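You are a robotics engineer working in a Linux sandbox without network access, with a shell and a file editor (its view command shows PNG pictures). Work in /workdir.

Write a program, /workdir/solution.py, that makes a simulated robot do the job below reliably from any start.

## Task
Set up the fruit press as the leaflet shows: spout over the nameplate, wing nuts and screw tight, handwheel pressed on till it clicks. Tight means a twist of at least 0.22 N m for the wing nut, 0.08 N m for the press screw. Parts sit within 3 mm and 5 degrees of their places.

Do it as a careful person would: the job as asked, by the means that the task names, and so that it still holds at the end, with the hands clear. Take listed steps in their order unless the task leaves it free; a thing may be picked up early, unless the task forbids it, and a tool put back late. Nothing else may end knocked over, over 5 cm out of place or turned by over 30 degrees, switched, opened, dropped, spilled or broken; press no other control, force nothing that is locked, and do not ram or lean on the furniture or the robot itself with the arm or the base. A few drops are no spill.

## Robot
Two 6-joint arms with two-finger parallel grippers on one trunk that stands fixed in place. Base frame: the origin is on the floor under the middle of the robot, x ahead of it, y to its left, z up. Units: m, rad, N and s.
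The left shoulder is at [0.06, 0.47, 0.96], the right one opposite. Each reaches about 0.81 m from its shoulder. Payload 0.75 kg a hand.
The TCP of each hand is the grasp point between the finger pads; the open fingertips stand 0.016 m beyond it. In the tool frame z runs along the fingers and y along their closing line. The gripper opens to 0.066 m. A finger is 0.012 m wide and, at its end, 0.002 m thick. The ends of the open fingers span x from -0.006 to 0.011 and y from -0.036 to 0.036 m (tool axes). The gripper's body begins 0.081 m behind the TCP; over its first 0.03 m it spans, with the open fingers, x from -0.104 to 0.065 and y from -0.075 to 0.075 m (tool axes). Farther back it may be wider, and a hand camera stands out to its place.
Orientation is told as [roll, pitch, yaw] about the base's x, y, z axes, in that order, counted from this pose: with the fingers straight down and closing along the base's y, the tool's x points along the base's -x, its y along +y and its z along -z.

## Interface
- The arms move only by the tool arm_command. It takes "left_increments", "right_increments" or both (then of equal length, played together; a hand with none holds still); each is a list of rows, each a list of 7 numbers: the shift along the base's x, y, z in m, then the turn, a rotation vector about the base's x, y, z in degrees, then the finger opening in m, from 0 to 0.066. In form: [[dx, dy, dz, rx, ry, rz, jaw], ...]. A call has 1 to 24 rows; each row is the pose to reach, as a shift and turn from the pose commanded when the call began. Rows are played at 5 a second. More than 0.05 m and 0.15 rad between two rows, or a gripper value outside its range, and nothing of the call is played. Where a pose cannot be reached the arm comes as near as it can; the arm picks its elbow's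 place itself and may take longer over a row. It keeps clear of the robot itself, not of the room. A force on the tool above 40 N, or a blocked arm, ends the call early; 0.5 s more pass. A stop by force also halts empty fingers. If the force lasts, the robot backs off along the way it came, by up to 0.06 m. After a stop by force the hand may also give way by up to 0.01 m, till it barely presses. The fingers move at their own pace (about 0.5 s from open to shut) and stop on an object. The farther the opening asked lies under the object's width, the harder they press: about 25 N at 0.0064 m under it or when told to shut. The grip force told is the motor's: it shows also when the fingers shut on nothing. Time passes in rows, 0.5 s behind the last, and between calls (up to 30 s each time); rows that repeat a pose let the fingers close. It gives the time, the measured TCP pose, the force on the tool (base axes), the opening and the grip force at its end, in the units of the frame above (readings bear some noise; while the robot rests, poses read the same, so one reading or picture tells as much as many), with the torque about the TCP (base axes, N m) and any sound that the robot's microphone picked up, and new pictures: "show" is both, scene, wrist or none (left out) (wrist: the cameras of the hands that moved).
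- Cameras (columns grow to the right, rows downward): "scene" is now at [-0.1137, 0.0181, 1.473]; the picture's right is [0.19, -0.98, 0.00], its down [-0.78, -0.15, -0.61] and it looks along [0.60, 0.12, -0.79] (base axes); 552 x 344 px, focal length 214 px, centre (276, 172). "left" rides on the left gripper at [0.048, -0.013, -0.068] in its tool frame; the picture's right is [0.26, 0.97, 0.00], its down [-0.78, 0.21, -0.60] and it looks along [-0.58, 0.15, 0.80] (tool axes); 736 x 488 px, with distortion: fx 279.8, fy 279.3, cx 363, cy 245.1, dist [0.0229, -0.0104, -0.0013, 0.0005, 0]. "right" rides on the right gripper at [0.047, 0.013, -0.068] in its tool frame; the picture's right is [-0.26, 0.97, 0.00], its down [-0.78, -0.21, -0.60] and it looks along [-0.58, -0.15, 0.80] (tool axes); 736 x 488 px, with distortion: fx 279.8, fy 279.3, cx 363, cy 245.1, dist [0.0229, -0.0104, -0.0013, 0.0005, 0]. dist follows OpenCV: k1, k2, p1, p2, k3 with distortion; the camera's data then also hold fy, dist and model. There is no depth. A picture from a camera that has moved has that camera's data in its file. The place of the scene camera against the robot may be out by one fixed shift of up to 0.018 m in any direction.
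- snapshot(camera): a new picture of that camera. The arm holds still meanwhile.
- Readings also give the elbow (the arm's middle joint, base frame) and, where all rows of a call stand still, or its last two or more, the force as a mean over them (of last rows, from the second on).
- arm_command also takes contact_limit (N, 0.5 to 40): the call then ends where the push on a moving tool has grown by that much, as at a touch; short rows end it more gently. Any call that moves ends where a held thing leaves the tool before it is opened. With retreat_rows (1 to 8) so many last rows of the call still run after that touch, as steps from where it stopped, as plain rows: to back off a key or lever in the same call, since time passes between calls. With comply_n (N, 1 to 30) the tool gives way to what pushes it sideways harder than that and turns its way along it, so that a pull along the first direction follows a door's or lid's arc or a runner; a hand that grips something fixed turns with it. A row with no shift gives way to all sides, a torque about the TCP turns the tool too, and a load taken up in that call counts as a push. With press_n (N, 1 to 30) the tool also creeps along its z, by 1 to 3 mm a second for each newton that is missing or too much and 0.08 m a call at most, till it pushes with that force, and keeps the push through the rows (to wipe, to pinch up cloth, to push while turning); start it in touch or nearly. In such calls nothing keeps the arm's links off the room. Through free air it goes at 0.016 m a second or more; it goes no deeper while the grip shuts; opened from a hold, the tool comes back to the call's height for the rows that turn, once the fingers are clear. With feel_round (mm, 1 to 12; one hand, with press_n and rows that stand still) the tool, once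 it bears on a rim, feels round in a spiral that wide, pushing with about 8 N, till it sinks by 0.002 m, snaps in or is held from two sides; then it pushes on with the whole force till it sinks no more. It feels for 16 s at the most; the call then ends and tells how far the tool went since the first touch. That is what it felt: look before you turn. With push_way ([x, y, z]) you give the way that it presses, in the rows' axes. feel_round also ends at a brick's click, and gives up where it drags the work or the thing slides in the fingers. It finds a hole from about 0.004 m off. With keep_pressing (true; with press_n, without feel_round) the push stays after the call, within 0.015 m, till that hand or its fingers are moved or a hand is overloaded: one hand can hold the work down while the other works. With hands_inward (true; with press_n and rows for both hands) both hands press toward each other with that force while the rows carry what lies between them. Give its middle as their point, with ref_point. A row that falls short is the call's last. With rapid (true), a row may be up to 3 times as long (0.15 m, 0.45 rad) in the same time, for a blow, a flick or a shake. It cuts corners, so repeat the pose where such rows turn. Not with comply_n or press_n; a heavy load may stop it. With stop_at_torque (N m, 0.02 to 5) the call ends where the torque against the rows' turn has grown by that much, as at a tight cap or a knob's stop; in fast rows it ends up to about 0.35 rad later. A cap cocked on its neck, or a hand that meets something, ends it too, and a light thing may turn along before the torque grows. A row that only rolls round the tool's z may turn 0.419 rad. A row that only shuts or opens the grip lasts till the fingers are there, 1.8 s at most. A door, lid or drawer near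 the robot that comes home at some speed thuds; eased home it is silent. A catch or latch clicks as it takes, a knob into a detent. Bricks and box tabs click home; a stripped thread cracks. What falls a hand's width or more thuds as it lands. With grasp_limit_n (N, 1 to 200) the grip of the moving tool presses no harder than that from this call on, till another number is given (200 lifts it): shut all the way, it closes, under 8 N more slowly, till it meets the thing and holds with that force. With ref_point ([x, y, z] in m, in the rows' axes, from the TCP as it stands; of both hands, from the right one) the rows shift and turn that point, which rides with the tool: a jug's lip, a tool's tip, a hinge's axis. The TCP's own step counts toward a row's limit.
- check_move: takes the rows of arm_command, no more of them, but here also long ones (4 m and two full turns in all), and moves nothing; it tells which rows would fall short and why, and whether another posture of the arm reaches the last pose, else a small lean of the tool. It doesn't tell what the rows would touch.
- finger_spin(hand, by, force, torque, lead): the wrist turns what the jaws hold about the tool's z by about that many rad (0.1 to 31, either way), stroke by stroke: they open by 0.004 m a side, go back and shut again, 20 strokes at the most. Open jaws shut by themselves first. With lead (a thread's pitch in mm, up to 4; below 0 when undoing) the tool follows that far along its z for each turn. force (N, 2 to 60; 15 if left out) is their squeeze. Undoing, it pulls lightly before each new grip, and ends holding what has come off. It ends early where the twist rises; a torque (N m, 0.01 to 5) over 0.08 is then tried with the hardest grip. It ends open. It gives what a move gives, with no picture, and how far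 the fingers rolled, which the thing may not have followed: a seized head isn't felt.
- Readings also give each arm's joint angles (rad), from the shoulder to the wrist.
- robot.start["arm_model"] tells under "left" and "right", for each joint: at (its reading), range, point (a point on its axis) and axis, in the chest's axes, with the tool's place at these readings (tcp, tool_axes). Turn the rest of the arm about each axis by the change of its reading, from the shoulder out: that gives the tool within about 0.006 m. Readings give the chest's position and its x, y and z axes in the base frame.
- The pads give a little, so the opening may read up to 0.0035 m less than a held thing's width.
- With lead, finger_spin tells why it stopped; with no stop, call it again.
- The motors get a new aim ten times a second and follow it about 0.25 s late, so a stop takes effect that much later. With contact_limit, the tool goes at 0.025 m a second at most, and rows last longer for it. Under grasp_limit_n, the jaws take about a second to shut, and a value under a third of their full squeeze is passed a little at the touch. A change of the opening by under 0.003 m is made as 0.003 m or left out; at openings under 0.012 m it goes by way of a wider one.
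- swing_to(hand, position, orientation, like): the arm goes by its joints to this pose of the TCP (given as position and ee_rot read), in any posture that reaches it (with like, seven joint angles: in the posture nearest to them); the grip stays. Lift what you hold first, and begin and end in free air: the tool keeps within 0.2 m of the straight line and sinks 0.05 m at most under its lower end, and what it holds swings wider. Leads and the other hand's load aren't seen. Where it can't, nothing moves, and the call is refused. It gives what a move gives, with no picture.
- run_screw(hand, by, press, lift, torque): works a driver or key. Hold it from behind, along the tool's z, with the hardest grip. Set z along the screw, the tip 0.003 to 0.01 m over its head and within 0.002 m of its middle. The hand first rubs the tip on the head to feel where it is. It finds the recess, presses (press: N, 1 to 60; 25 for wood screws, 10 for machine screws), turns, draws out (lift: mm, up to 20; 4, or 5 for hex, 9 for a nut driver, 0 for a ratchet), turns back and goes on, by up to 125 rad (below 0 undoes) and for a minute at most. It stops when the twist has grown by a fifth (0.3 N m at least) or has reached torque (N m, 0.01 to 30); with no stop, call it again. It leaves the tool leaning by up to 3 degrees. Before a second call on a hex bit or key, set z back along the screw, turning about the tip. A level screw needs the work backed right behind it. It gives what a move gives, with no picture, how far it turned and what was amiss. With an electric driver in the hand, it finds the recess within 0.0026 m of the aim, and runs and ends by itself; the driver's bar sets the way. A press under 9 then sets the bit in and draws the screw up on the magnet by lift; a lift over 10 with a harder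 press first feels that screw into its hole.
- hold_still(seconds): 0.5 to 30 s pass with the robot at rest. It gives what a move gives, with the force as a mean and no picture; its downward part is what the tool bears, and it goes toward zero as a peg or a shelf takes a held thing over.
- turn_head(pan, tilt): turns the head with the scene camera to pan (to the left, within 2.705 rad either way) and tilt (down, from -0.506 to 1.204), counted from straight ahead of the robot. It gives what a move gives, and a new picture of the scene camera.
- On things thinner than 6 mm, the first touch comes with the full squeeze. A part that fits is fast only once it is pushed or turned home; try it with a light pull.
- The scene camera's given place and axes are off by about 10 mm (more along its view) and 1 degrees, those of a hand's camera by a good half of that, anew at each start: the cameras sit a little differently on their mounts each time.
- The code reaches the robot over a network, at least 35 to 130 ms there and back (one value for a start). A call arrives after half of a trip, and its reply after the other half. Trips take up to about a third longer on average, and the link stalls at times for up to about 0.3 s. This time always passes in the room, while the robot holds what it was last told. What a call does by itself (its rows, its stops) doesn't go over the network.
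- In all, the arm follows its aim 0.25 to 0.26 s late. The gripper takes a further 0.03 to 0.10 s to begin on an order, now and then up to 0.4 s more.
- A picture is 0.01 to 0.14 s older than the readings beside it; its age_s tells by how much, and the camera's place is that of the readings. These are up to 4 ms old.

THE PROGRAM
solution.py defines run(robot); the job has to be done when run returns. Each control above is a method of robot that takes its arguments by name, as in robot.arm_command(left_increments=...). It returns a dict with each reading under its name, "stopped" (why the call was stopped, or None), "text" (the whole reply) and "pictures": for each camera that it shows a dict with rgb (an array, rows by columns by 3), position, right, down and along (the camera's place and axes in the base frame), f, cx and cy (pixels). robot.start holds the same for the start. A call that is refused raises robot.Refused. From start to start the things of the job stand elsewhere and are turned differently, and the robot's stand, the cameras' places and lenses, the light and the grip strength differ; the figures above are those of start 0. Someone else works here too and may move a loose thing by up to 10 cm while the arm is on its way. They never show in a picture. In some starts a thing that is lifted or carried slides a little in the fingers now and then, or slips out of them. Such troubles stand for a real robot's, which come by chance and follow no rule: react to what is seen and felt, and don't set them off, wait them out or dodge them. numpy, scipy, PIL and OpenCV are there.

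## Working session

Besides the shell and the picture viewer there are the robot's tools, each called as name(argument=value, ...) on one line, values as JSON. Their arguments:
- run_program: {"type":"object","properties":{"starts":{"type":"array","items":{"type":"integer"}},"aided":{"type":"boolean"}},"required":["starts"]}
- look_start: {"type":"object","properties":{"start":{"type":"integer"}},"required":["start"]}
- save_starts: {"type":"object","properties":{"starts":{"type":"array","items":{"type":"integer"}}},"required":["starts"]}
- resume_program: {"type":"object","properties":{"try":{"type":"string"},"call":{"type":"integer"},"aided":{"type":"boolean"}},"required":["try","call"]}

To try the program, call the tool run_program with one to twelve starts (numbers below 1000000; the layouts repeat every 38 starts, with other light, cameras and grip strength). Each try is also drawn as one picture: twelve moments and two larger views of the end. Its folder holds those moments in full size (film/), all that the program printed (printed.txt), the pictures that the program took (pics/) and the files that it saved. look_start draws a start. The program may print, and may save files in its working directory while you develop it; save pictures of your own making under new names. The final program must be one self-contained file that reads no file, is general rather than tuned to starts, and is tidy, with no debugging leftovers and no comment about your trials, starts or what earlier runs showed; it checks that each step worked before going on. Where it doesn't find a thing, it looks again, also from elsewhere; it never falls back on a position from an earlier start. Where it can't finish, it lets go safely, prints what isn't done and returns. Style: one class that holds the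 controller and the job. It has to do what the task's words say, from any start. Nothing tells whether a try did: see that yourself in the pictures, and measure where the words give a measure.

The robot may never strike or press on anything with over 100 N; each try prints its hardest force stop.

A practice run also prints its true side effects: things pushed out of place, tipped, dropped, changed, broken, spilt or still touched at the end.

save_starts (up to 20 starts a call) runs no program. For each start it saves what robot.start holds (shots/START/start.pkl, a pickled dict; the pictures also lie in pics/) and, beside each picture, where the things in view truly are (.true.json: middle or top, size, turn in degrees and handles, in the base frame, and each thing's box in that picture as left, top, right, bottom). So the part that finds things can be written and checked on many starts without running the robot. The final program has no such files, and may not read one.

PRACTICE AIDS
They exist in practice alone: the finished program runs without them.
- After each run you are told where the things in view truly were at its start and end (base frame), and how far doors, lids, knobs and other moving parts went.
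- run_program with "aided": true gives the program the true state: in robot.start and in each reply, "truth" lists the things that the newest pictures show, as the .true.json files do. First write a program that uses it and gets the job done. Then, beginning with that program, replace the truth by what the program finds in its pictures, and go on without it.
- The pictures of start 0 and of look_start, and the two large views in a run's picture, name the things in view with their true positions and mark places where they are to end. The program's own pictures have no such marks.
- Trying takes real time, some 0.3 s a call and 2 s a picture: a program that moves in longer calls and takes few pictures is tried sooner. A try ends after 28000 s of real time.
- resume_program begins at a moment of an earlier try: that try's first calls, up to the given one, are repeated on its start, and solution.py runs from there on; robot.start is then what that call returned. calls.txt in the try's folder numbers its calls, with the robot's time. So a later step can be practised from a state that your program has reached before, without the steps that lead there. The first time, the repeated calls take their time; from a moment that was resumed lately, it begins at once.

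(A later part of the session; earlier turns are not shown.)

```bash
cd /workdir; cat src/a_geom.py src/b_grip.py src/b_parts.py src/c_cam.py src/d_const.py 2>/dev/null || ls src
```

```text
"""Sets up the fruit press with two soft arms and their hand cameras.

Every part has a small geometric model.  Fitting a model to the edges in a picture gives the part's pose; a
Kalman filter turns those fits into the places of the parts and into a calibration of both arms.
"""
import functools
import heapq
import itertools
from types import SimpleNamespace as Record

import cv2
import numpy as np
from scipy.spatial import ConvexHull, cKDTree
from scipy.spatial.transform import Rotation

PI = np.pi
MM = 0.001
TABLE = 0.74
OPEN = 0.066
EYE = np.eye(4)
UP = np.array([0.0, 0.0, 1.0])


def need(condition, trouble):
    """Breaks off the present attempt unless the condition holds."""
    if not condition:
        raise RuntimeError(trouble)


# ---------------------------------------------------------------- poses


def unit(v):
    return np.asarray(v, float) / (np.linalg.norm(v) + 1e-12)


def wrap(angle, period=2 * PI):
    return (angle + period / 2) % period - period / 2


def rot_x(a):
    c, s = np.cos(a), np.sin(a)
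    return np.array([[1, 0, 0, 0], [0, c, -s, 0], [0, s, c, 0], [0, 0, 0, 1]])


def rot_y(a):
    c, s = np.cos(a), np.sin(a)
    return np.array([[c, 0, s, 0], [0, 1, 0, 0], [-s, 0, c, 0], [0, 0, 0, 1]])


def rot_z(a):
    c, s = np.cos(a), np.sin(a)
    return np.array([[c, -s, 0, 0], [s, c, 0, 0], [0, 0, 1, 0], [0, 0, 0, 1]])


def at(x=0.0, y=0.0, z=0.0, yaw=0.0):
    pose = rot_z(yaw)
    pose[:3, 3] = x, y, z
    return pose


def frame(axes, origin):
    pose = np.eye(4)
    pose[:3, :3], pose[:3, 3] = axes, origin
    return pose


def inverse(pose):
    return frame(pose[:3, :3].T, -pose[:3, :3].T @ pose[:3, 3])


def apply(pose, points):
    return np.asarray(points) @ pose[:3, :3].T + pose[:3, 3]


def step(six):
    """The pose of a shift and a rotation vector."""
    return frame(cv2.Rodrigues(np.array(six[3:], float))[0], six[:3])


def turn_of(axes):
    return Rotation.from_matrix(axes).as_rotvec()


def between(a, b):
    """The step, in the axes of a, that leads from a to b."""
    change = inverse(a) @ b
    return np.r_[change[:3, 3], turn_of(change[:3, :3])]


def offset(a, b):
    """The shift and the turn, in base axes, that lead from a to b."""
    return np.r_[b[:3, 3] - a[:3, 3], turn_of(b[:3, :3] @ a[:3, :3].T)]


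def moved(pose, six):
    """The pose after a shift and a turn about its own origin, both in base axes."""
    change = step(six)
    return frame(change[:3, :3] @ pose[:3, :3], pose[:3, 3] + change[:3, 3])


def raised(pose, height):
    return at(z=height) @ pose


def yaw_of(pose):
    return np.arctan2(pose[1, 0] - pose[0, 1], pose[0, 0] + pose[1, 1])


def tilt_of(pose):
    return np.arccos(np.clip(pose[2, 2], -1, 1))


def pointing(position, azimuth, lean=0.0, spin=0.0):
    """A tool pose with the fingers down, leaning toward the azimuth and spun about its own z."""
    return at(*position, azimuth) @ rot_y(PI - lean) @ rot_z(spin)


# ---------------------------------------------------------------- arms

HANDS = ("left", "right")
SHOULDER = {"left": np.array([0.06, 0.47, 0.96]), "right": np.array([0.06, -0.47, 0.96])}
MIRROR = {"left": np.array([-1, 1, 1, -1, 1, -1]), "right": np.ones(6)}
UPPER_ARM, ELBOW_BEND, FOREARM, HAND = np.hypot(0.06, 0.3), np.arctan2(0.06, 0.3), 0.3, 0.1997
LOWEST = np.array([-1.9, -1.7, 0.3, -2.0, 0.25, -2.85])
HIGHEST = np.array([1.9, 1.15, 2.9, 2.0, 2.1, 2.85])


def forward(hand, q):
    wrist = at(*SHOULDER[hand], q[0]) @ rot_y(q[1]) @ at(0.06, 0, 0.3) @ rot_y(q[2]) @ at(z=FOREARM, yaw=q[3])
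    return wrist @ rot_y(q[4]) @ at(z=HAND, yaw=q[5])


def backward(hand, pose):
    """The joint angles for a tool pose; beyond reach, those of the stretched arm."""
    wrist = pose[:3, 3] - HAND * pose[:3, 2] - SHOULDER[hand]
    elbow = np.arccos(np.clip((wrist @ wrist - UPPER_ARM**2 - FOREARM**2) / (2 * UPPER_ARM * FOREARM), -1, 1))
    upper = np.arctan2(np.hypot(*wrist[:2]), wrist[2])
    upper -= np.arctan2(FOREARM * np.sin(elbow), UPPER_ARM + FOREARM * np.cos(elbow))
    waist = np.arctan2(wrist[1], wrist[0])
    rest = (rot_z(waist) @ rot_y(upper + elbow)).T[:3, :3] @ pose[:3, :3]
    return np.array([waist, upper - ELBOW_BEND, elbow + ELBOW_BEND, np.arctan2(rest[1, 2], rest[0, 2]),
                     np.arccos(np.clip(rest[2, 2], -1, 1)), np.arctan2(rest[2, 1], -rest[2, 0])])


def leeway(q):
    """How far the joints are from their limits, the stretched elbow and the straight wrist (rad)."""
    return min((q - LOWEST).min(), (HIGHEST - q).min(), q[2] - ELBOW_BEND - 0.42)


# ---------------------------------------------------------------- shapes (given in mm)


def line(a, b, count, pose=EYE):
    a, b = apply(pose, np.array([a, b]) * MM)
    share = (np.arange(count) + 1.0) / (count + 1)
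    return [("edge", np.c_[a + share[:, None] * (b - a), np.tile(unit(b - a), (count, 1))])]


def ring(radius, z, count, pose=EYE, gap=0.0):
    """A round edge; the gap is the half angle left open toward -y."""
    angle = gap - PI / 2 + (np.arange(count) + 0.5) / count * (2 * PI - 2 * gap)
    c, s = np.cos(angle), np.sin(angle)
    points = apply(pose, np.c_[radius * c, radius * s, np.full(count, z)] * MM)
    return [("edge", np.c_[points, np.c_[-s, c, 0 * c] @ pose[:3, :3].T])]


def solid(corners, pose=EYE):
    return [("solid", apply(pose, np.array(corners) * MM))]


def box(x, y, z, pose=EYE):
    return solid(list(itertools.product(x, y, z)), pose)


def flank(r0, z0, r1, z1, count, pose=EYE):
    """The outline of a cone or cylinder, which depends on where it is seen from."""
    return [("flank", (r0 * MM, z0 * MM, r1 * MM, z1 * MM, count, pose))]


def lathe(profile, count, pose=EYE):
    """A convex turned body from (radius, z) pairs, with so many outline points on each stretch."""
    angle = np.arange(16) * PI / 8
    body = solid([(r * np.cos(a), r * np.sin(a), z) for r, z in profile for a in angle], pose)
    return body + [item for a, b in zip(profile, profile[1:]) if count for item in flank(*a, *b, count, pose)]


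def bulge(profile, count):
    """A rounded body whose outline wanders over its surface with the eye."""
    return lathe(profile, 0) + [("bulge", (np.array(profile) * MM, count))]


def tube(inner, outer, z0, z1, gap=0.0):
    bounds = np.linspace(gap - PI / 2, 1.5 * PI - gap, 17)
    return [("solid", np.array([(r * np.cos(a), r * np.sin(a), z) for r in (inner / 0.981, outer)
                                for a in pair for z in (z0, z1)]) * MM) for pair in zip(bounds, bounds[1:])]


def outline(corners, counts, pose=EYE):
    """Edges from corner to corner, round a face."""
    pairs = zip(corners, corners[1:] + corners[:1], itertools.cycle(counts))
    return [item for a, b, count in pairs if count for item in line(a, b, count, pose)]


def model(items):
    def of(kind):
        return [value for key, value in items if key == kind]

    faces, cloud = [], []
    for corners in of("solid"):
        hull = ConvexHull(corners)
        faces.append(hull.equations[np.unique(hull.equations.round(4), axis=0, return_index=True)[1]])
        for a, b in corners[np.unique(np.sort(hull.simplices[:, [0, 1, 1, 2, 2, 0]].reshape(-1, 2)), axis=0)]:
            cloud.append(np.linspace(a, b, int(np.linalg.norm(b - a) / 0.004) + 2))
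    cloud = np.vstack(cloud)
    cloud = cloud[np.unique((cloud / 0.004).round(), axis=0, return_index=True)[1]]
    return Record(edges=np.vstack(of("edge") + [np.zeros((0, 6))]), flanks=of("flank"), bulges=of("bulge"),
                  cloud=cloud, corners=np.vstack(of("solid")), faces=np.vstack(faces).astype(np.float32),
                  first=np.cumsum([0] + [len(f) for f in faces[:-1]]))


def distance(shape, points):
    """How far each point is outside the shape, at the least."""
    beyond = points.astype(np.float32) @ shape.faces[:, :3].T + shape.faces[:, 3]
    return np.maximum.reduceat(beyond, shape.first, 1).min(1)


def hidden(shape, points, eye, margin):
    """Which points the shape, grown by the margin, hides from the eye."""
    if not len(points):
        return np.zeros(0, bool)
    normals = shape.faces[:, :3].T
    beyond = points.astype(np.float32) @ normals + shape.faces[:, 3] - np.float32(margin)
    rate = (eye - points).astype(np.float32) @ normals
    reach = -beyond / np.where(np.abs(rate) < 1e-9, np.float32(1e-9), rate)
    enter = np.maximum.reduceat(np.where(rate < 0, reach, 0), shape.first, 1)
    leave = np.minimum.reduceat(np.where(rate >= 0, reach, 1), shape.first, 1)
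    return (np.maximum(enter, 0) < np.minimum(leave, 1)).any(1)


def contour(shape, eye):
    """Points and directions of all edges and outlines, for an eye given in the shape's frame."""
    pieces = [shape.edges]
    for r0, z0, r1, z1, count, pose in shape.flanks:
        seen = (eye - pose[:3, 3]) @ pose[:3, :3]
        cosine = (r0 + (r1 - r0) / (z1 - z0) * (seen[2] - z0)) / max(np.hypot(*seen[:2]), 1e-9)
        share = (np.arange(count)[:, None] + 1.0) / (count + 1) if abs(cosine) < 1 else np.full((count, 1), np.nan)
        for side in (1, -1):
            angle = np.arctan2(seen[1], seen[0]) + side * np.arccos(np.clip(cosine, -1, 1))
            a, b = apply(pose, [(r * np.cos(angle), r * np.sin(angle), z) for r, z in ((r0, z0), (r1, z1))])
            pieces.append(np.c_[a + share * (b - a), np.tile(unit(b - a), (count, 1))])
    for profile, count in shape.bulges:
        c, s = np.cos(np.arange(count) * 2 * PI / count), np.sin(np.arange(count) * 2 * PI / count)
        out = np.arctan2(profile[:, 0] - (eye[0] * c + eye[1] * s)[:, None], eye[2] - profile[:, 1])
        r, z = profile[out.argmax(1)].T
        pieces.append(np.c_[r * c, r * s, z, -s, c, 0 * c])
    return np.vstack(pieces)


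def finger_edges(jaw):
    """The three outline edges of each finger that the hand's camera sees."""
    items = solid(np.eye(4, 3) + 999)
    for side in (-1, 1):
        near, far = (8.8, side * (jaw / 2 + 0.1), 17.35), (-1.15, side * (jaw / 2 - 0.3), 16.55)
        items += line(near, far, 10) + line(near, (18.5, side * (jaw / 2 + 20.2), -30), 30)
        items += line(far, (-17.3, side * (jaw / 2 + 4), -30), 30)
    return model(items)


@functools.lru_cache(None)
def gripper(jaw, whole=True):
    """The fingers at an opening in mm; the whole gripper adds the camera, the body and the wrist."""
    items = []
    for side in (-1, 1):
        wedge = [(9, 0, 17.4), (9, 1, 17.4), (-1.5, -0.3, 16.8), (-1.5, 1, 16.8),
                 (22, 6.5, -60), (24.6, 33, -60), (-27.6, 6.5, -60), (-27.6, 33, -60)]
        knuckle = [(x, y, z) for y in (14, 43) for x, z in ((-12, -32), (17, -32), (24, -42), (24, -62), (-24, -62))]
        for corners in (wedge, knuckle):
            items += solid([(x, side * (jaw / 2 + y), z) for x, y, z in corners])
    if whole:
        items += box((-30, 30), (-jaw / 2 - 42, jaw / 2 + 42), (-81, -60)) + box((30, 66), (-32, 32), (-100, -60))
        items += box((-104, 65), (-75, 75), (-150, -81)) + box((-35, 35), (-40, 40), (-235, -150))
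    return model(items)


def base_shape():
    items = box((-128.7, 128.7), (-78.4, 78.4), (0, 28.4))
    for side in (-1, 1):
        items += flank(3.6, -126, 3.6, 126, 30, at(0, side * 0.0758, 0.026) @ rot_y(PI / 2))
        items += flank(3.6, -76, 3.6, 76, 20, at(side * 0.1261, 0, 0.026) @ rot_x(PI / 2))
        post = at(side * 0.1)
        items += lathe([(16.8, 29.6), (16.8, 34.4), (8.7, 39.6)], 0, post)
        items += ring(16.8, 29.6, 24, post) + ring(16.8, 34.4, 24, post)
        items += lathe([(8.7, 39.6), (8.7, 149.7)], 26, post) + ring(8.7, 149.7, 20, post)
        items += lathe([(3.85, 149.7), (3.85, 184)], 12, post) + ring(3.85, 149.7, 10, post) + ring(3.85, 184, 12, post)
        for y in (-0.0531, 0.0531):
            pin = at(side * 0.0531, y)
            items += lathe([(3.8, 29.6), (3.8, 37.4), (1.5, 41)], 2, pin) + ring(3.8, 29.6, 10, pin)
    return model(items)


def pan_shape():
    items = tube(64.7, 70, 0, 24, 0.208) + lathe([(65, 0), (65, 3.5)], 0) + flank(70, 0, 70, 24, 4)
    items += ring(70, 24, 80, gap=0.208) + ring(64.7, 24, 80, gap=0.208)
    items += box((-11.3, 11.3), (-99.5, -60), (0, 3.5)) + line((-11.3, -99.5, 3.5), (11.3, -99.5, 3.5), 8)
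    for s in (-1, 1):
        items += box((s * 11.3, s * 14.4), (-99.5, -68), (0, 15.8)) + line((s * 13.4, -63.3, 24), (s * 14.4, -68.5, 24), 3)
        items += outline([(s * x, y, 15.8) for x, y in ((11.3, -70), (11.3, -99.5), (14.4, -99.5), (14.4, -70))],
                         (10, 1, 10, 0))
        for y in (-0.03935, 0.03935):
            items += lathe([(2.5, 3.5), (2.5, 9.9), (1.4, 13)], 2, at(s * 0.03935, y))
    return model(items)


def basket_shape():
    return model(tube(44.1, 50.9, 0, 69.5) + flank(50.9, 5, 50.9, 69.5, 10)
                 + ring(44.1, 0, 30) + ring(44.1, 69.5, 71) + ring(50.7, 69.5, 71))


def bag_shape():
    return model(bulge([(37, 2), (39.1, 10), (39.7, 20), (38.7, 31), (33.3, 38.6)], 72)
                 + lathe([(6.8, 38.6), (6.8, 51)], 2) + lathe([(6.8, 51), (11.9, 59)], 0) + ring(11.9, 59, 29))


def plate_shape():
    return model(lathe([(41.9, 0), (41.9, 11.7)], 3) + ring(41.9, 11.7, 70) + lathe([(20.5, 11.7), (20.5, 35.5)], 6)
                 + ring(20.5, 35.5, 40) + lathe([(5, 35.5), (5, 39.5), (3, 45.8)], 2) + ring(3, 45.8, 8))


def block_shape():
    return model(lathe([(24.7, 0), (24.7, 23.6)], 8) + ring(24.7, 23.6, 50)
                 + lathe([(14, 23.6), (14, 26.1)], 0) + ring(14, 26.1, 40))


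def beam_shape():
    corners = [(-118.1, -15.9), (118.1, -15.9), (118.1, 15.9), (-118.1, 15.9)]
    items = box((-118.1, 118.1), (-15.9, 15.9), (0, 15.8))
    items += outline([(*c, 15.8) for c in corners], (44, 10)) + outline([(*c, 0) for c in corners], (16, 4))
    items += lathe([(14.25, 15.8), (14.25, 23.6)], 2) + ring(14.25, 23.6, 30) + ring(6.4, 23.6, 20)
    return model(items + ring(4.6, 15.8, 16, at(0.1)) + ring(4.6, 15.8, 16, at(-0.1)))


def nut_shape():
    items = lathe([(9.35, 0), (9.35, 10.6)], 4) + ring(9.35, 10.6, 24) + ring(4.2, 10.6, 16) + ring(9.35, 0, 16)
    wing = [(10.4, 1.5), (20.2, 13.3), (18.9, 17.9), (15.5, 19.7), (6.7, 10.6)]
    for s in (-1, 1):
        items += solid([(s * x, y, z) for x, z in wing for y in (-1.9, 1.9)])
        for y in (-1.9, 1.9):
            items += outline([(s * x, y, z) for x, z in wing], (5, 2, 2, 4, 0))
        for x, z in wing[1:3]:
            items += line((s * x, -1.9, z), (s * x, 1.9, z), 2)
    return model(items)


def screw_shape():
    hexagon = [(14.4 * np.sin(a), 14.4 * np.cos(a)) for a in np.arange(6) * PI / 3]
    items = lathe([(4.75, 0), (4.75, 18)], 8) + ring(4.4, 0, 10) + lathe([(5.65, 18), (5.65, 38.8)], 8)
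    items += lathe([(4.8, 52.7), (4.8, 62), (3.65, 64.6)], 0) + flank(4.8, 52.7, 4.8, 62, 6) + ring(3.65, 64.6, 10)
    items += solid([(*c, z) for c in hexagon for z in (38.8, 52.7)])
    for z in (38.8, 52.7):
        items += outline([(*c, z) for c in hexagon], (6,))
    return model(items + [item for c in hexagon for item in line((*c, 38.8), (*c, 52.7), 6)])


def wheel_shape():
    return model(tube(20.7, 27.9, 0, 14.8) + ring(27.9, 14.8, 50) + ring(20.7, 14.8, 40) + flank(27.9, 0, 27.9, 14.8, 5)
                 + lathe([(11.8, 0), (11.8, 18.4)], 2) + ring(11.8, 18.4, 24))


def holder_shape():
    corners = [(-24.9, -24.9), (24.9, -24.9), (24.9, 24.9), (-24.9, 24.9)]
    items = box((-25, 25), (-25, 25), (0, 50)) + outline([(*c, 50) for c in corners], (14,)) + ring(7.4, 50, 20)
    return model(items + [item for c in corners for item in line((*c, 0), (*c, 50), 10)])


def grasp(height, past, openings, side=0.0, turn=0.0, skew=0.0, drawback=0.0, rest=EYE):
    """A way to hold a part, at all leans of the tool.  The spot held lies at this height and so far to the side, and
    the tips go past it; there is an opening to take and one to let go.  With a skew the part turns into line as the
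    fingers shut.  A drawback keeps the grasp for want of a better one."""
    spot = apply(rest @ rot_z(turn), np.array([0, side, height]) * MM)
    return [Record(opening=openings[0] * MM, release=openings[1] * MM, drawback=drawback, lean=abs(lean),
                   **{key: inverse(rest) @ pointing(spot, turn + angle, lean) @ at(-0.001, 0, (past - 17) * MM)
                      for key, angle in (("pose", skew), ("hold", 0.0))})
            for lean in np.radians(np.arange(-48, 67, 6))]


def part(shape, tint, sure, period=0.0, seat=0.0, entry=0.0, grasps=(), proud=0.0, rough=1, rest=EYE):
    """The tint is brightness, redness and yellowness beside the table; a fit of the sure quality leaves no doubt.
    A part looks the same after a turn by its period (0: after any).  Its seat is its height on the press, its entry
    the way down to that, and it may stay so proud when let go.  Its rest is how it lies on a table at the origin."""
    flat = apply(rest, shape.corners)[:, :2]
    flat = flat[ConvexHull(flat).vertices]
    rim = np.vstack([np.linspace(a, b, int(np.linalg.norm(b - a) / 0.015) + 1, False)
                     for a, b in zip(flat, np.roll(flat, -1, 0))])
    return Record(shape=shape, tint=np.array(tint), sure=sure, period=period, seat=seat * MM, entry=entry * MM,
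                  grasps=grasps, proud=proud * MM, rough=rough, rest=rest, area=ConvexHull(flat).volume,
                  radius=np.linalg.norm(flat, axis=1).max(), height=apply(rest, shape.corners)[:, 2].max(),
                  footprint=apply(inverse(rest), np.c_[rim, np.zeros(len(rim))]))


LYING = at(z=0.0108) @ rot_y(np.radians(79)) @ at(z=-0.032)
NUT_GRASPS = grasp(6, 4.5, (36, 30)) + grasp(13, 8, (58, 52), turn=PI / 2, drawback=1.0)
NUT_GRASPS += [way for skew in (-0.45, 0.45) for way in grasp(6, 4.5, (46, 36), skew=skew, drawback=1.2)]
SCREW_GRASPS = [way for turn in (0, PI) for skew in (0, -0.6, 0.6)
                for way in grasp(45.8, 6, (46 + 25 * abs(skew), 40), 0, turn, skew, 2 * abs(skew), LYING)]
PAN_GRASPS = [way for turn in np.radians(np.arange(-150, 151, 15)) if abs(wrap(turn - PI / 4, PI / 2)) > 0.1
              for side, way_round in ((67.4, 0), (-67.4, PI)) for way in grasp(16, 8, (20, 14), side, turn + way_round)[::2]]
BEAM_GRASPS = grasp(9, 6, (50, 42)) + grasp(9, 6, (40, 40), drawback=0.3)
BEAM_GRASPS += [way for turn in np.radians([45, 70, 90, 110, 135]) for way in grasp(19, 2.5, (42, 38), 0, turn, drawback=0.9)[8:]]
BASKET_GRASPS = grasp(58, 12, (26, 18), 47.5) + grasp(58, 12, (26, 18), -47.5)
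PARTS = {
    "base": part(base_shape(), (0.1, 0.08, 0.06), 1.48, PI),
    "pan": part(pan_shape(), (0.3, 0, 0), 1.38, 2 * PI, 29.6, 13, PAN_GRASPS),
    "basket": part(basket_shape(), (-0.1, 0.05, 0.07), 1.22, 0, 33.1, 11, BASKET_GRASPS),
    "plate": part(plate_shape(), (0.2, 0.06, 0.09), 1.4, 0, 76.5, 30, grasp(25, 7, (58, 50))),
    "block": part(block_shape(), (-0.35, 0.14, 0.05), 1.6, 0, 112, 12, grasp(14, 8, (66, 60))),
    "beam": part(beam_shape(), (-0.3, 0.26, 0.03), 1.65, PI, 149.7, 37, BEAM_GRASPS),
    "holder": part(holder_shape(), (0.2, 0.04, 0.07), 1.6, PI / 2),
    "bag": part(bag_shape(), (0.4, 0.01, 0.05), 1.52, 0, 33.1, 70, grasp(51, 6, (42, 30)), 7, rough=3),
    "wheel": part(wheel_shape(), (-0.4, 0.26, 0.03), 1.6, 0, 194.3, 14, grasp(8, 6, (66, 66)), 2.5),
    "nut1": part(nut_shape(), (-0.45, 0.07, 0.13), 1.38, PI, 165.5, 21, NUT_GRASPS, 6.7),
    "nut2": part(nut_shape(), (-0.45, 0.07, 0.13), 1.38, PI, 165.5, 21, NUT_GRASPS, 6.7),
    "screw": part(screw_shape(), (-0.15, 0, 0), 1.1, 2 * PI, 141.6, 35, SCREW_GRASPS, 9.4, rest=LYING),
}
# ---------------------------------------------------------------- pictures


def camera_pose(picture):
    u, _, v = np.linalg.svd(np.array([picture["right"], picture["down"], picture["along"]]).T)
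    return frame(u @ v, picture["position"])


def prepare(picture):
    """A picture as brightness and two colour contrasts, with its lens."""
    rgb = np.asarray(picture["rgb"])
    r, g, b = cv2.split(rgb.astype(np.float32))
    tones = cv2.GaussianBlur(cv2.merge([(r + g + b) / 3, (r - g) * 1.2, ((r + g) / 2 - b) * 1.2]), (0, 0), 0.6)
    smooth = cv2.GaussianBlur(tones, (0, 0), 1.0)
    gx, gy = cv2.Sobel(smooth, -1, 1, 0) / 8, cv2.Sobel(smooth, -1, 0, 1) / 8
    xx, xy, yy = (gx * gx).sum(2), (gx * gy).sum(2), (gy * gy).sum(2)
    return Record(rgb=rgb, tones=tones, grain=np.dstack([xx - yy, 2 * xy]) / (xx + yy + 16)[..., None],
                  focal=np.array([picture["f"], picture["fy"]]), centre=np.array([picture["cx"], picture["cy"]]),
                  lens=np.array(picture["dist"], float))


def project(view, points):
    depth = np.maximum(points[..., 2], 1e-4)
    x, y, k = points[..., 0] / depth, points[..., 1] / depth, view.lens
    r = np.minimum(x * x + y * y, 3.0)
    gain = 1 + r * (k[0] + r * (k[1] + r * k[4]))
    return np.stack([x * gain + 2 * k[2] * x * y + k[3] * (r + 2 * x * x),
                     y * gain + k[2] * (r + 2 * y * y) + 2 * k[3] * x * y], -1) * view.focal + view.centre


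def rays(view, pixels):
    matrix = np.array([[view.focal[0], 0, view.centre[0]], [0, view.focal[1], view.centre[1]], [0, 0, 1]])
    flat = cv2.undistortPoints(np.array(pixels, float).reshape(-1, 1, 2), matrix, view.lens).reshape(-1, 2)
    return np.c_[flat, np.ones(len(flat))]


def sample(image, pixels, border=cv2.BORDER_REPLICATE):
    return cv2.remap(image, pixels.astype(np.float32), None, cv2.INTER_LINEAR, borderMode=border)


def in_sight(view, points):
    """Which points, given in the camera's frame, lie within the picture."""
    pixels = project(view, points)
    return (points[..., 2] > 0.01) & ((pixels > 3) & (pixels < np.array(view.rgb.shape[1::-1]) - 4)).all(-1)


def visible_edges(view, shape, pose, others=()):
    """Indices, points, pixels and normals of the edges that show; poses are in the camera's frame."""
    eye = inverse(pose)[:3, 3]
    edges = contour(shape, eye)
    index = np.flatnonzero(np.isfinite(edges[:, 0]))
    index = index[in_sight(view, apply(pose, edges[index, :3]))]
    index = index[~hidden(shape, edges[index, :3], eye, -0.0002)]
    for other, other_pose in others:
        back = inverse(other_pose)
        index = index[~hidden(other, apply(back @ pose, edges[index, :3]), back[:3, 3], 0.0007)]
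    points = edges[index, :3]
    pixels = project(view, apply(pose, points))
    along = project(view, apply(pose, points + edges[index, 3:] * 1e-4)) - pixels
    along /= np.linalg.norm(along, axis=1, keepdims=True) + 1e-12
    return index, points, pixels, along[:, ::-1] * [-1, 1]


def nearest_edges(view, pixels, normals, reach):
    """For each pixel, how far along its normal the likeliest edge lies, and how much to trust it."""
    steps = np.arange(-reach - 1, reach + 1.01, 0.5)
    spots = pixels[:, None] + steps[:, None] * normals[:, None]
    profile = sum(sample(view.tones, spots + k * normals[:, None, ::-1] * [1, -1]) for k in (-1, 0, 1)) / 3
    slope = np.linalg.norm(profile[:, 2:] - profile[:, :-2], axis=2)
    middle, steps = slope[:, 1:-1], steps[2:-2]
    peak = (middle >= slope[:, :-2]) & (middle > slope[:, 2:])
    best = (peak * np.minimum(middle, 20 + 0.2 * middle) * np.exp(-((steps / reach) ** 2))).argmax(1)
    row = np.arange(len(best))
    a, b, c = slope[row, best], slope[row, best + 1], slope[row, best + 2]
    found = peak[row, best]
    return steps[best] + found * 0.25 * (a - c) / np.minimum(a - 2 * b + c, -1e-6), found * np.clip((b - 2) / 6, 0, 1)


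def edge_rates(view, pose, points, normals):
    """How each edge point moves along its normal as the shape steps in its own frame."""
    seen = apply(pose, points)
    pixels = project(view, seen)
    rate = np.stack([((project(view, seen + 1e-5 * axis) - pixels) * normals).sum(1) for axis in pose[:3, :3].T], 1)
    return pixels, np.c_[rate, np.cross(points, rate)] / 1e-5


def agreement(view, pixels, normals):
    """How well the picture's grain runs along an outline, for each of its placings."""
    nx, ny = normals.T
    return (sample(view.grain, pixels, cv2.BORDER_CONSTANT) * np.c_[nx * nx - ny * ny, 2 * nx * ny]).sum(2).mean(1)


def fit_edges(view, shape, pose, prior, information, others=(), reaches=(6, 4, 3, 2, 2)):
    """Draws the shape onto the picture's edges; gives its pose, how well it matches and how sure that is."""
    for reach in reaches:
        index, points, pixels, normals = visible_edges(view, shape, pose, others)
        if len(points) < 12:
            return Record(pose=pose, score=0.0, count=0, share=0.0, likeness=0.0)
        gap, trust = nearest_edges(view, pixels, normals, reach)
        targets = pixels + gap[:, None] * normals
        for width in (0.5, 0.3, 0.22, 0.22):
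            pixels, rates = edge_rates(view, pose, points, normals)
            miss = ((targets - pixels) * normals).sum(1)
            weight = trust / (1 + (miss / (width * reach)) ** 2) ** 2
            total = (rates.T * weight) @ rates + information
            pose = pose @ step(np.linalg.solve(total, (rates.T * weight) @ miss - information @ between(prior, pose)))
    slack = 0.4 * reach * np.maximum(1, 0.15 / apply(pose, points)[:, 2])
    eye = inverse(pose)[:3, 3]
    edges = contour(shape, eye)[:, :3]
    whole = np.sum(~hidden(shape, edges[np.isfinite(edges[:, 0])], eye, -0.0002))
    return Record(pose=pose, information=total, score=np.mean(trust * (np.abs(miss) < slack)), count=len(points),
                  share=len(points) / whole, likeness=agreement(view, pixels[None], normals)[0])


def best_shift(view, shape, pose, radius, others=()):
    """Slides the shape's outline over the picture; gives the pose at which it matches best, and how well."""
    _, _, pixels, normals = visible_edges(view, shape, pose, others)
    if len(pixels) < 12:
        return pose, 0.0
    thin = max(1, len(pixels) // 150)
    shifts = np.mgrid[-radius:radius + 1:2, -radius:radius + 1:2].reshape(2, -1).T
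    match = agreement(view, pixels[::thin] + shifts[:, None], normals[::thin])
    a, b = rays(view, [pixels.mean(0), pixels.mean(0) + shifts[match.argmax()]])
    return step(np.r_[0, 0, 0, np.cross(unit(a), unit(b))]) @ pose, float(match.max())


# ---------------------------------------------------------------- the job

ORDER = ("pan", "basket", "bag", "plate", "block", "beam", "nut1", "nut2", "screw", "wheel")
# What a part is centred on: the mate, the height on it, and how far that counts against the base's middle.
MATES = {"bag": ("basket", 0.03, 0.5), "plate": ("basket", 0.06, 0.7), "block": ("plate", 0.04, 1.0),
         "screw": ("beam", 0.0236, 1.0), "wheel": ("screw", 0.058, 1.0)}
NUT_THREAD = Record(pitch=0.00125, torque=0.36, flats=PI, turn=0.0, height=0.002, floor=0.0213)
THREADS = {"nut1": NUT_THREAD, "nut2": NUT_THREAD,
           "screw": Record(pitch=0.0015, torque=0.22, flats=PI / 3, turn=PI / 6, height=0.041, floor=0.0266)}
STUDS = (-0.1, 0.1)
PARKED = {hand: pointing((0.3, SHOULDER[hand][1], 1.08), 0.0, 0.2) for hand in HANDS}
OVERVIEW = ((0.34, 0.11, 0.1), (0.43, 0.13, 0.2), (0.25, 0.13, 0.0), (0.26, 0.4, 0.0), (0.34, 0.42, 0.1), (0.42, 0.4, 0.2))
PLATFORM = (0.19, 0.838)
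UPRIGHT_REACH = 0.548
EMPTY = 0.0015
CELL = 0.005
SEARCH_STEP = 0.003
SEARCH_GRID = np.mgrid[0.17:0.8:SEARCH_STEP, -0.75:0.75:SEARCH_STEP]
ARM_DOUBT = np.r_[np.full(6, 0.028), 0.003, 0.003, 0.007, np.full(3, 0.005), np.full(3, 0.001), np.full(3, 0.003)]
FINE = np.array([0.0007, 0.0007, 0.003, 0.015, 0.015, 0.008])
FAIR = np.array([0.0015, 0.0015, 0.004, 0.025, 0.025, 0.025])
LOOSE = np.array([0.0018, 0.0018, 0.002, 0.035, 0.035, 0.1])
```

```bash
cd /workdir; cat src/e_ctl.py
```

```text
class FruitPress:
    """The controller of both arms, and the job."""

    def __init__(self, robot):
        self.robot = robot
        self.reading = robot.start
        self.aim = {hand: self.measured(hand) for hand in HANDS}
        self.jaw = dict.fromkeys(HANDS, OPEN)
        self.lens = {hand: inverse(self.measured(hand)) @ camera_pose(robot.start["pictures"][hand]) for hand in HANDS}
        self.held = dict.fromkeys(HANDS)
        self.seat_known = dict.fromkeys(HANDS, False)
        self.where, self.lost, self.hints, self.studs = {}, {}, [], {}
        self.fitted, self.table, self.tow_plan, self.clicked = [], None, None, False
        self.slots = {name: slice(36 + 6 * i, 42 + 6 * i) for i, name in enumerate(PARTS)}
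        self.slots.update(left=slice(0, 18), right=slice(18, 36))
        self.error = {hand: np.zeros(18) for hand in HANDS}
        self.spread = np.diag(np.r_[ARM_DOUBT, ARM_DOUBT, np.ones(6 * len(PARTS))] ** 2)
        self.last_seen_from = {hand: self.measured(hand) for hand in HANDS}

    # ------------------------------------------------------------ readings and calibration

    def call(self, name, **arguments):
        reply = getattr(self.robot, name)(**arguments)
        if "left_position" in reply:
            self.reading = reply
        self.clicked |= any(sound in str(reply.get("heard")) for sound in ("snap", "click"))
        return reply

    def measured(self, hand):
        axes = Rotation.from_euler("xyz", self.reading[hand + "_ee_rot"]).as_matrix()
        return frame(axes, self.reading[hand + "_position"]) @ rot_y(PI)

    def joints(self, hand):
        return np.delete(self.reading[hand + "_joint angles"], 2) * MIRROR[hand]

    def width(self, hand):
        return self.reading[hand + "_gripper_width"]

    def force(self, hand):
        return np.array(self.reading[hand + "_force"])

    def tool(self, hand, error=None):
        """Where the tool truly is.  The error holds joint offsets, the camera's seat and a passing remainder."""
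        error = self.error[hand] if error is None else error
        q = self.joints(hand)
        return self.measured(hand) @ inverse(forward(hand, q)) @ forward(hand, q + error[:6]) @ step(error[12:])

    def seat(self, hand, error=None):
        """The camera in the tool's frame."""
        return self.lens[hand] @ step((self.error[hand] if error is None else error)[6:12])

    def angles_for(self, hand, pose):
        """The joint readings at which the tool truly has this pose."""
        return backward(hand, pose @ inverse(step(self.error[hand][12:]))) - self.error[hand][:6]

    def note(self, name, pose, doubt, within=EYE):
        """Takes a part to be at this pose, with a doubt along and about the axes within which it has that pose."""
        slot, axes = self.slots[name], np.kron(np.eye(2), within[:3, :3])
        self.where[name] = pose
        self.spread[slot, :] = self.spread[:, slot] = 0
        self.spread[slot, slot] = axes.T @ np.diag(np.square(doubt)) @ axes

    def drift(self, hand):
        """Lets the remainder of the arm's error fade with the way gone since the last picture."""
        way = between(self.last_seen_from[hand], self.measured(hand))
        keep = 0.97 * np.exp(-np.linalg.norm(way[:3]) / 0.15 - np.linalg.norm(way[3:]) / 0.6)
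        fade = np.r_[np.ones(12), np.full(6, keep)]
        slot = self.slots[hand]
        self.error[hand] = self.error[hand] * fade
        self.spread[slot, :] *= fade[:, None]
        self.spread[:, slot] *= fade
        self.spread[slot, slot] += np.diag(np.r_[np.full(6, 4e-4), np.zeros(6), ARM_DOUBT[12:]] ** 2 * (1 - keep**2))
        self.last_seen_from[hand] = self.measured(hand)

    def expect(self, hand, name):
        """A part's pose in the camera (the fingers' for None), and how that depends on the unknowns."""
        def pose_for(error):
            back = inverse(self.seat(hand, error))
            return back if name is None else back @ inverse(self.tool(hand, error)) @ self.where[name]

        pose = pose_for(self.error[hand])
        rates = np.zeros((6, len(self.spread)))
        rates[:, self.slots[hand]] = np.array([between(pose, pose_for(self.error[hand] + 1e-5 * e))
                                               for e in np.eye(18)]).T / 1e-5
        if name is not None:
            rates[:, self.slots[name]] = np.eye(6)
        return Record(pose=pose, rates=rates, spread=rates @ self.spread @ rates.T)

    def learn(self, expected, fit):
        """Shares out among the unknowns what a fit has shown."""
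        gain = self.spread @ expected.rates.T @ np.linalg.inv(expected.spread)
        change = gain @ between(expected.pose, fit.pose)
        self.spread -= gain @ (expected.spread - np.linalg.inv(fit.information)) @ gain.T
        self.spread = (self.spread + self.spread.T) / 2
        for hand in HANDS:
            self.error[hand] = self.error[hand] + change[self.slots[hand]]
        for name in self.where:
            self.where[name] = self.where[name] @ step(change[self.slots[name]])

    def find_fingers(self, hand, view):
        """Calibrates the camera's seat on the outline of the open fingers."""
        shape, expected = finger_edges(self.width(hand) / MM), self.expect(hand, None)
        _, points, _, normals = visible_edges(view, shape, expected.pose)
        shifts = np.mgrid[-12:13, -12:13, -12:13].reshape(3, -1).T * 1.3 * MM
        match = agreement(view, project(view, apply(expected.pose, points[::3] + shifts[:, None])), normals[::3])
        start = expected.pose @ at(*shifts[match.argmax()])
        fit = fit_edges(view, shape, start, expected.pose, np.linalg.inv(expected.spread))
        if fit.score > 0.85:
            self.learn(expected, fit)
        return fit.score > 0.85

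    # ------------------------------------------------------------ looking

    def picture(self, hand):
        """A picture from the hand's camera; where it is dark, the sum of several."""
        total = 0.0
        for _ in range(16):
            picture = self.call("snapshot", camera=hand)["pictures"][hand]
            total = total + np.asarray(picture["rgb"], np.float32)
            if total.mean() > 40 * (1 + (np.mean(picture["rgb"]) < 20)):
                break
        self.drift(hand)
        view = prepare({**picture, "rgb": total})
        if not self.seat_known[hand] and self.width(hand) > OPEN - 0.003:
            self.seat_known[hand] = self.find_fingers(hand, view)
        return view

    def screens(self, hand, but):
        """All that may hide a part from this hand's camera, in the camera's frame."""
        back = inverse(self.seat(hand))
        world = back @ inverse(self.tool(hand))
        things = [(PARTS[name].shape, world @ pose) for name, pose in self.where.items() if name != but]
        if self.held[hand] and self.held[hand].name != but:
            things.append((PARTS[self.held[hand].name].shape, back @ self.held[hand].pose))
        return [(gripper(round(self.width(hand) / MM), False), back)] + things

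    def match(self, hand, view, name):
        """Fits a part near where it is thought to be."""
        shape, expected, screens = PARTS[name].shape, self.expect(hand, name), self.screens(hand, name)
        information = np.linalg.inv(expected.spread)
        blur = 280 * np.sqrt(np.linalg.eigvalsh(expected.spread[:3, :3])[-1]) / np.linalg.norm(expected.pose[:3, 3])
        start = best_shift(view, shape, expected.pose, int(min(3 * blur, 70)), screens)[0] if blur > 1.5 else expected.pose
        fit = fit_edges(view, shape, start, expected.pose, information, screens,
                        np.maximum((10, 8, 6, 4, 3, 2, 2) if blur > 8 else (5, 4, 3, 2, 2), 2 * PARTS[name].rough))
        surprise = between(expected.pose, fit.pose)
        fit.surprise, fit.expected = np.sqrt(surprise @ information @ surprise), expected
        return fit

    def sight(self, hand, view, name, least=0.55):
        """Takes over what a fit of the part shows, if it is good."""
        fit = self.match(hand, view, name)
        fit.good = fit.score >= least and fit.count >= 25 and fit.surprise < 6
        if fit.good:
            self.learn(fit.expected, fit)
        return fit

    def sight_among(self, hand, view, name, poses, doubt):
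        """Takes a part to be near the one of these poses that fits best, the likeliest being the first."""
        scores = []
        for pose in poses:
            self.note(name, pose, doubt)
            fit = self.match(hand, view, name)
            scores.append(fit.score * (fit.count >= 25 and fit.surprise < 4))
            if scores[-1] > 0.85:
                break
        self.note(name, poses[int(np.argmax(scores))], doubt)
        return self.sight(hand, view, name).good

    # ------------------------------------------------------------ moving

    def play(self, hand, poses, **options):
        """Plays tool poses, given as readings; tells whether all of them were played."""
        for first in range(0, len(poses), 24):
            steps = [offset(self.aim[hand], pose) for pose in poses[first:first + 24]]
            rows = [[*map(float, s[:3]), *map(float, np.degrees(s[3:])), float(self.jaw[hand])] for s in steps]
            reply = self.call("arm_command", **{hand + "_increments": rows}, **options)
            if reply["stopped"] or "out of reach" in reply["text"]:
                self.lose_aim(hand)
                return False
            self.aim[hand] = moved(self.aim[hand], steps[-1])
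        return True

    def lose_aim(self, hand):
        """After the robot has changed the command by itself, takes the one that holds the arm where it is."""
        self.aim[hand] = self.resting(hand, backward(hand, self.measured(hand)))

    def resting(self, hand, q):
        """The command under which the joints rest at these angles, urged neither way."""
        return forward(hand, q + (self.lag(hand, q, 1) + self.lag(hand, q, -1)) / 2)

    def lag(self, hand, q, change):
        """How far the command has to lead joints that stick and sag, as they move this way."""
        span = np.hypot(*(forward(hand, q)[:3, 3] - SHOULDER[hand])[:2])
        return np.radians(np.where(change > 0, [0.1, -0.8 * span, -0.1, 0.1, 0.15, 0.1],
                                   [-0.1, -3.6 * span, -0.75, -0.1, -0.2, -0.1]))

    def correct(self, hand, goal, share):
        """Books a share of what the joints fell short by to the command, so that the next move makes up for it."""
        short = goal - backward(hand, self.measured(hand))
        self.aim[hand] = forward(hand, backward(hand, self.aim[hand]) - share * np.clip(short, -0.04, 0.04))

    def sweep(self, hand, postures):
        """Moves joint by joint through these postures."""
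        postures = [backward(hand, self.aim[hand])] + postures
        goal, change = postures[-1], postures[-1] - postures[-2]
        postures[-1] = goal + self.lag(hand, goal, change)
        poses = [self.aim[hand]]
        for a, b in zip(postures, postures[1:]):
            for share in np.linspace(0, 1, int(np.abs(b - a).max() / 0.01) + 2):
                pose = forward(hand, a + (b - a) * share)
                way = offset(poses[-1], pose)
                if np.linalg.norm(way[:3]) > 0.03 or np.linalg.norm(way[3:]) > 0.11 or share == 1:
                    poses.append(pose)
        need(self.play(hand, poses[1:] + poses[-1:] * 2), "the arm was stopped on its way")
        self.correct(hand, goal, 0.5 * (np.abs(change) > 0.05))

    def push(self, hand, way, pace=0.015, **options):
        """Shifts and turns the command along a straight line."""
        count = int(max(np.linalg.norm(way[:3]) / pace, np.linalg.norm(way[3:]) / 0.1)) + 1
        poses = [moved(self.aim[hand], way * min(k / count, 1)) for k in range(1, count + 2)]
        return self.play(hand, poses, **options)

    def nudge(self, hand, way, care=FINE, learn=0.4, pace=0.015):
        """Shifts and turns the tool itself.  A way that is short beside the care spares the stickiest joints."""
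        now = self.measured(hand)
        q = backward(hand, now)
        rates = np.array([offset(now, forward(hand, q + 1e-5 * e)) for e in np.eye(6)]).T / 1e-5 / care[:, None]
        ease = np.radians([1, 0.25, 0.7, 1, 1, 1]) * max(1, np.abs(way / care).max() / 2, abs(way[2] / care[2]) * 2) ** 2
        weight = rates.T @ rates
        change = np.linalg.solve(weight + np.diag(ease**-2), weight @ (backward(hand, moved(now, way)) - q))
        moving = np.abs(change) > np.radians([0.03, 0.15, 0.08, 0.08, 0.06, 0.1])
        command = np.where(moving, q + change + self.lag(hand, q + change, change), backward(hand, self.aim[hand]))
        need(self.push(hand, offset(self.aim[hand], forward(hand, command)), pace), "the hand was stopped")
        self.correct(hand, q + change, learn * moving)

    def settle(self, hand, goal, care=FINE, tries=6):
        """Corrects the command till the tool rests at the goal, within the care."""
        for left in range(tries, -1, -1):
            miss = offset(self.tool(hand), goal)
            there = np.hypot(*miss[:2]) < care[0] and (np.abs(miss) < care).all()
            if there or not left:
                return there
            need(np.linalg.norm(miss[:3]) < 0.12, "the hand is far from its place")
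            self.nudge(hand, miss, care)

    def roll(self, hand, angle, pace, **options):
        """Rolls the wrist alone by this angle, from where it is."""
        rest, count = self.resting(hand, backward(hand, self.measured(hand))), int(abs(angle) / pace) + 1
        return self.play(hand, [rest @ rot_z(angle * min(k / count, 1)) for k in range(count + 2)], **options)

    def swing(self, hand, pose):
        """A move by the robot's own planner, after which the command is known exactly."""
        angles = Rotation.from_matrix((pose @ rot_y(PI))[:3, :3]).as_euler("xyz")
        self.call("swing_to", hand=hand, position=list(map(float, pose[:3, 3])), orientation=list(map(float, angles)))
        self.aim[hand] = pose

    def set_jaw(self, hand, opening, **options):
        self.jaw[hand] = opening
        return self.play(hand, [self.aim[hand]] * 2, **options)

    # ------------------------------------------------------------ keeping clear

    def obstacles(self, *but):
        clouds = [apply(pose, PARTS[name].shape.cloud) for name, pose in self.where.items() if name not in but]
        return np.vstack(clouds + [np.full((1, 3), 9.0)])

    def clearance(self, pose, jaw, points, load=None):
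        """How far the gripper at this pose, with a load, keeps from these points and from the table."""
        bodies = [(gripper(round(jaw / MM)), pose)] + ([(PARTS[load.name].shape, pose @ load.pose)] if load else [])
        least = 0.05
        for shape, place in bodies:
            local = apply(inverse(place), points)
            local = local[((local > shape.corners.min(0) - least) & (local < shape.corners.max(0) + least)).all(1)]
            least = min(least, distance(shape, local).min()) if len(local) else least
        return least

    def headroom(self, pose, jaw, platform=True, load=None):
        """How far the gripper and its load are above the table, and clear of the robot's own platform."""
        corners = apply(pose, gripper(round(jaw / MM)).corners)
        if load:
            corners = np.vstack([corners, apply(pose @ load.pose, PARTS[load.name].shape.corners)])
        beside = np.maximum(corners[:, 0] - PLATFORM[0], corners[:, 2] - PLATFORM[1]).min() if platform else np.inf
        return min(corners[:, 2].min() - TABLE, beside)

    def route(self, hand, start, end, margin):
        """Postures that lead from start to end past all known things, the shortest such way first."""
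        points, load, jaw = self.obstacles(), self.held[hand], self.jaw[hand]

        def room(q):
            pose = forward(hand, q + self.error[hand][:6])
            return min(self.clearance(pose, jaw, points, load), self.headroom(pose, jaw, load=load))

        ends = [(forward(hand, q)[:3, 3], min(room(q), margin) - 0.003) for q in (start, end)]

        @functools.lru_cache(None)
        def clear(i, j):
            a, b = stops[i], stops[j]
            for share in np.linspace(0, 1, int(np.abs(b - a).max() / 0.03) + 2)[1:]:
                q = a + (b - a) * share
                spot = forward(hand, q)[:3, 3]
                if room(q) < min([margin] + [least + 0.15 * np.linalg.norm(spot - place) for place, least in ends]):
                    return False
            return True

        stops = [start, end]
        for q in (start, end):
            stops += [backward(hand, raised(forward(hand, q), height)) for height in (0.04, 0.09, 0.15)]
            stops += [q + np.array([0, -lift, 0, 0, 0.3 * lift, 0]) for lift in (0.1, 0.2, 0.35)]
            stops += [q + np.array([0, -1.4 * fold, fold, 0, 0.4 * fold, 0]) for fold in (0.3, 0.6, 0.9)]
        stops = stops[:2] + [q for q in stops[2:] if leeway(q) > -0.05]
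        poses = [forward(hand, q) for q in stops]
        queue, done = [(0.0, [0])], set()
        while queue:
            length, path = heapq.heappop(queue)
            if path[-1] in done or (len(path) > 1 and not clear(*path[-2:])):
                continue
            if path[-1] == 1:
                return [stops[i] for i in path[1:]]
            done.add(path[-1])
            for j in set(range(len(stops))) - done:
                way = offset(poses[path[-1]], poses[j])
                heapq.heappush(queue, (length + np.linalg.norm(way * [1, 1, 1, 0.1, 0.1, 0.1]) + 0.01, path + [j]))
        return None

    def travel(self, hand, goal):
        """Goes to a true pose on a way that keeps clear of all known things."""
        start, end = backward(hand, self.aim[hand]), self.angles_for(hand, goal)
        need(leeway(end) > -0.15, "a pose is out of reach")
        route = self.route(hand, start, end, 0.03) or self.route(hand, start, end, 0.012)
        need(route, "no free way")
        self.sweep(hand, route)

    def viewpoint(self, hand, target, reach, azimuth, lean, spin=0.0):
        """The tool pose that shows the target from this far, just beyond the fingertips."""
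        pose = pointing((0, 0, 0), azimuth, lean, spin)
        lens = self.lens[hand][:3, 3]
        return at(*(target - apply(pose, lens + reach * unit([-0.2, -8 * lens[1], 1])))) @ pose

    def bearing(self, hand, point):
        return np.arctan2(*(point - SHOULDER[hand])[1::-1])

    def park(self, hand):
        if np.linalg.norm(offset(self.measured(hand), PARKED[hand])[:3]) > 0.08:
            self.travel(hand, PARKED[hand])

    def stand_by(self, working):
        """Gets the other hand out of the way."""
        self.park(HANDS[working == HANDS[0]])
```

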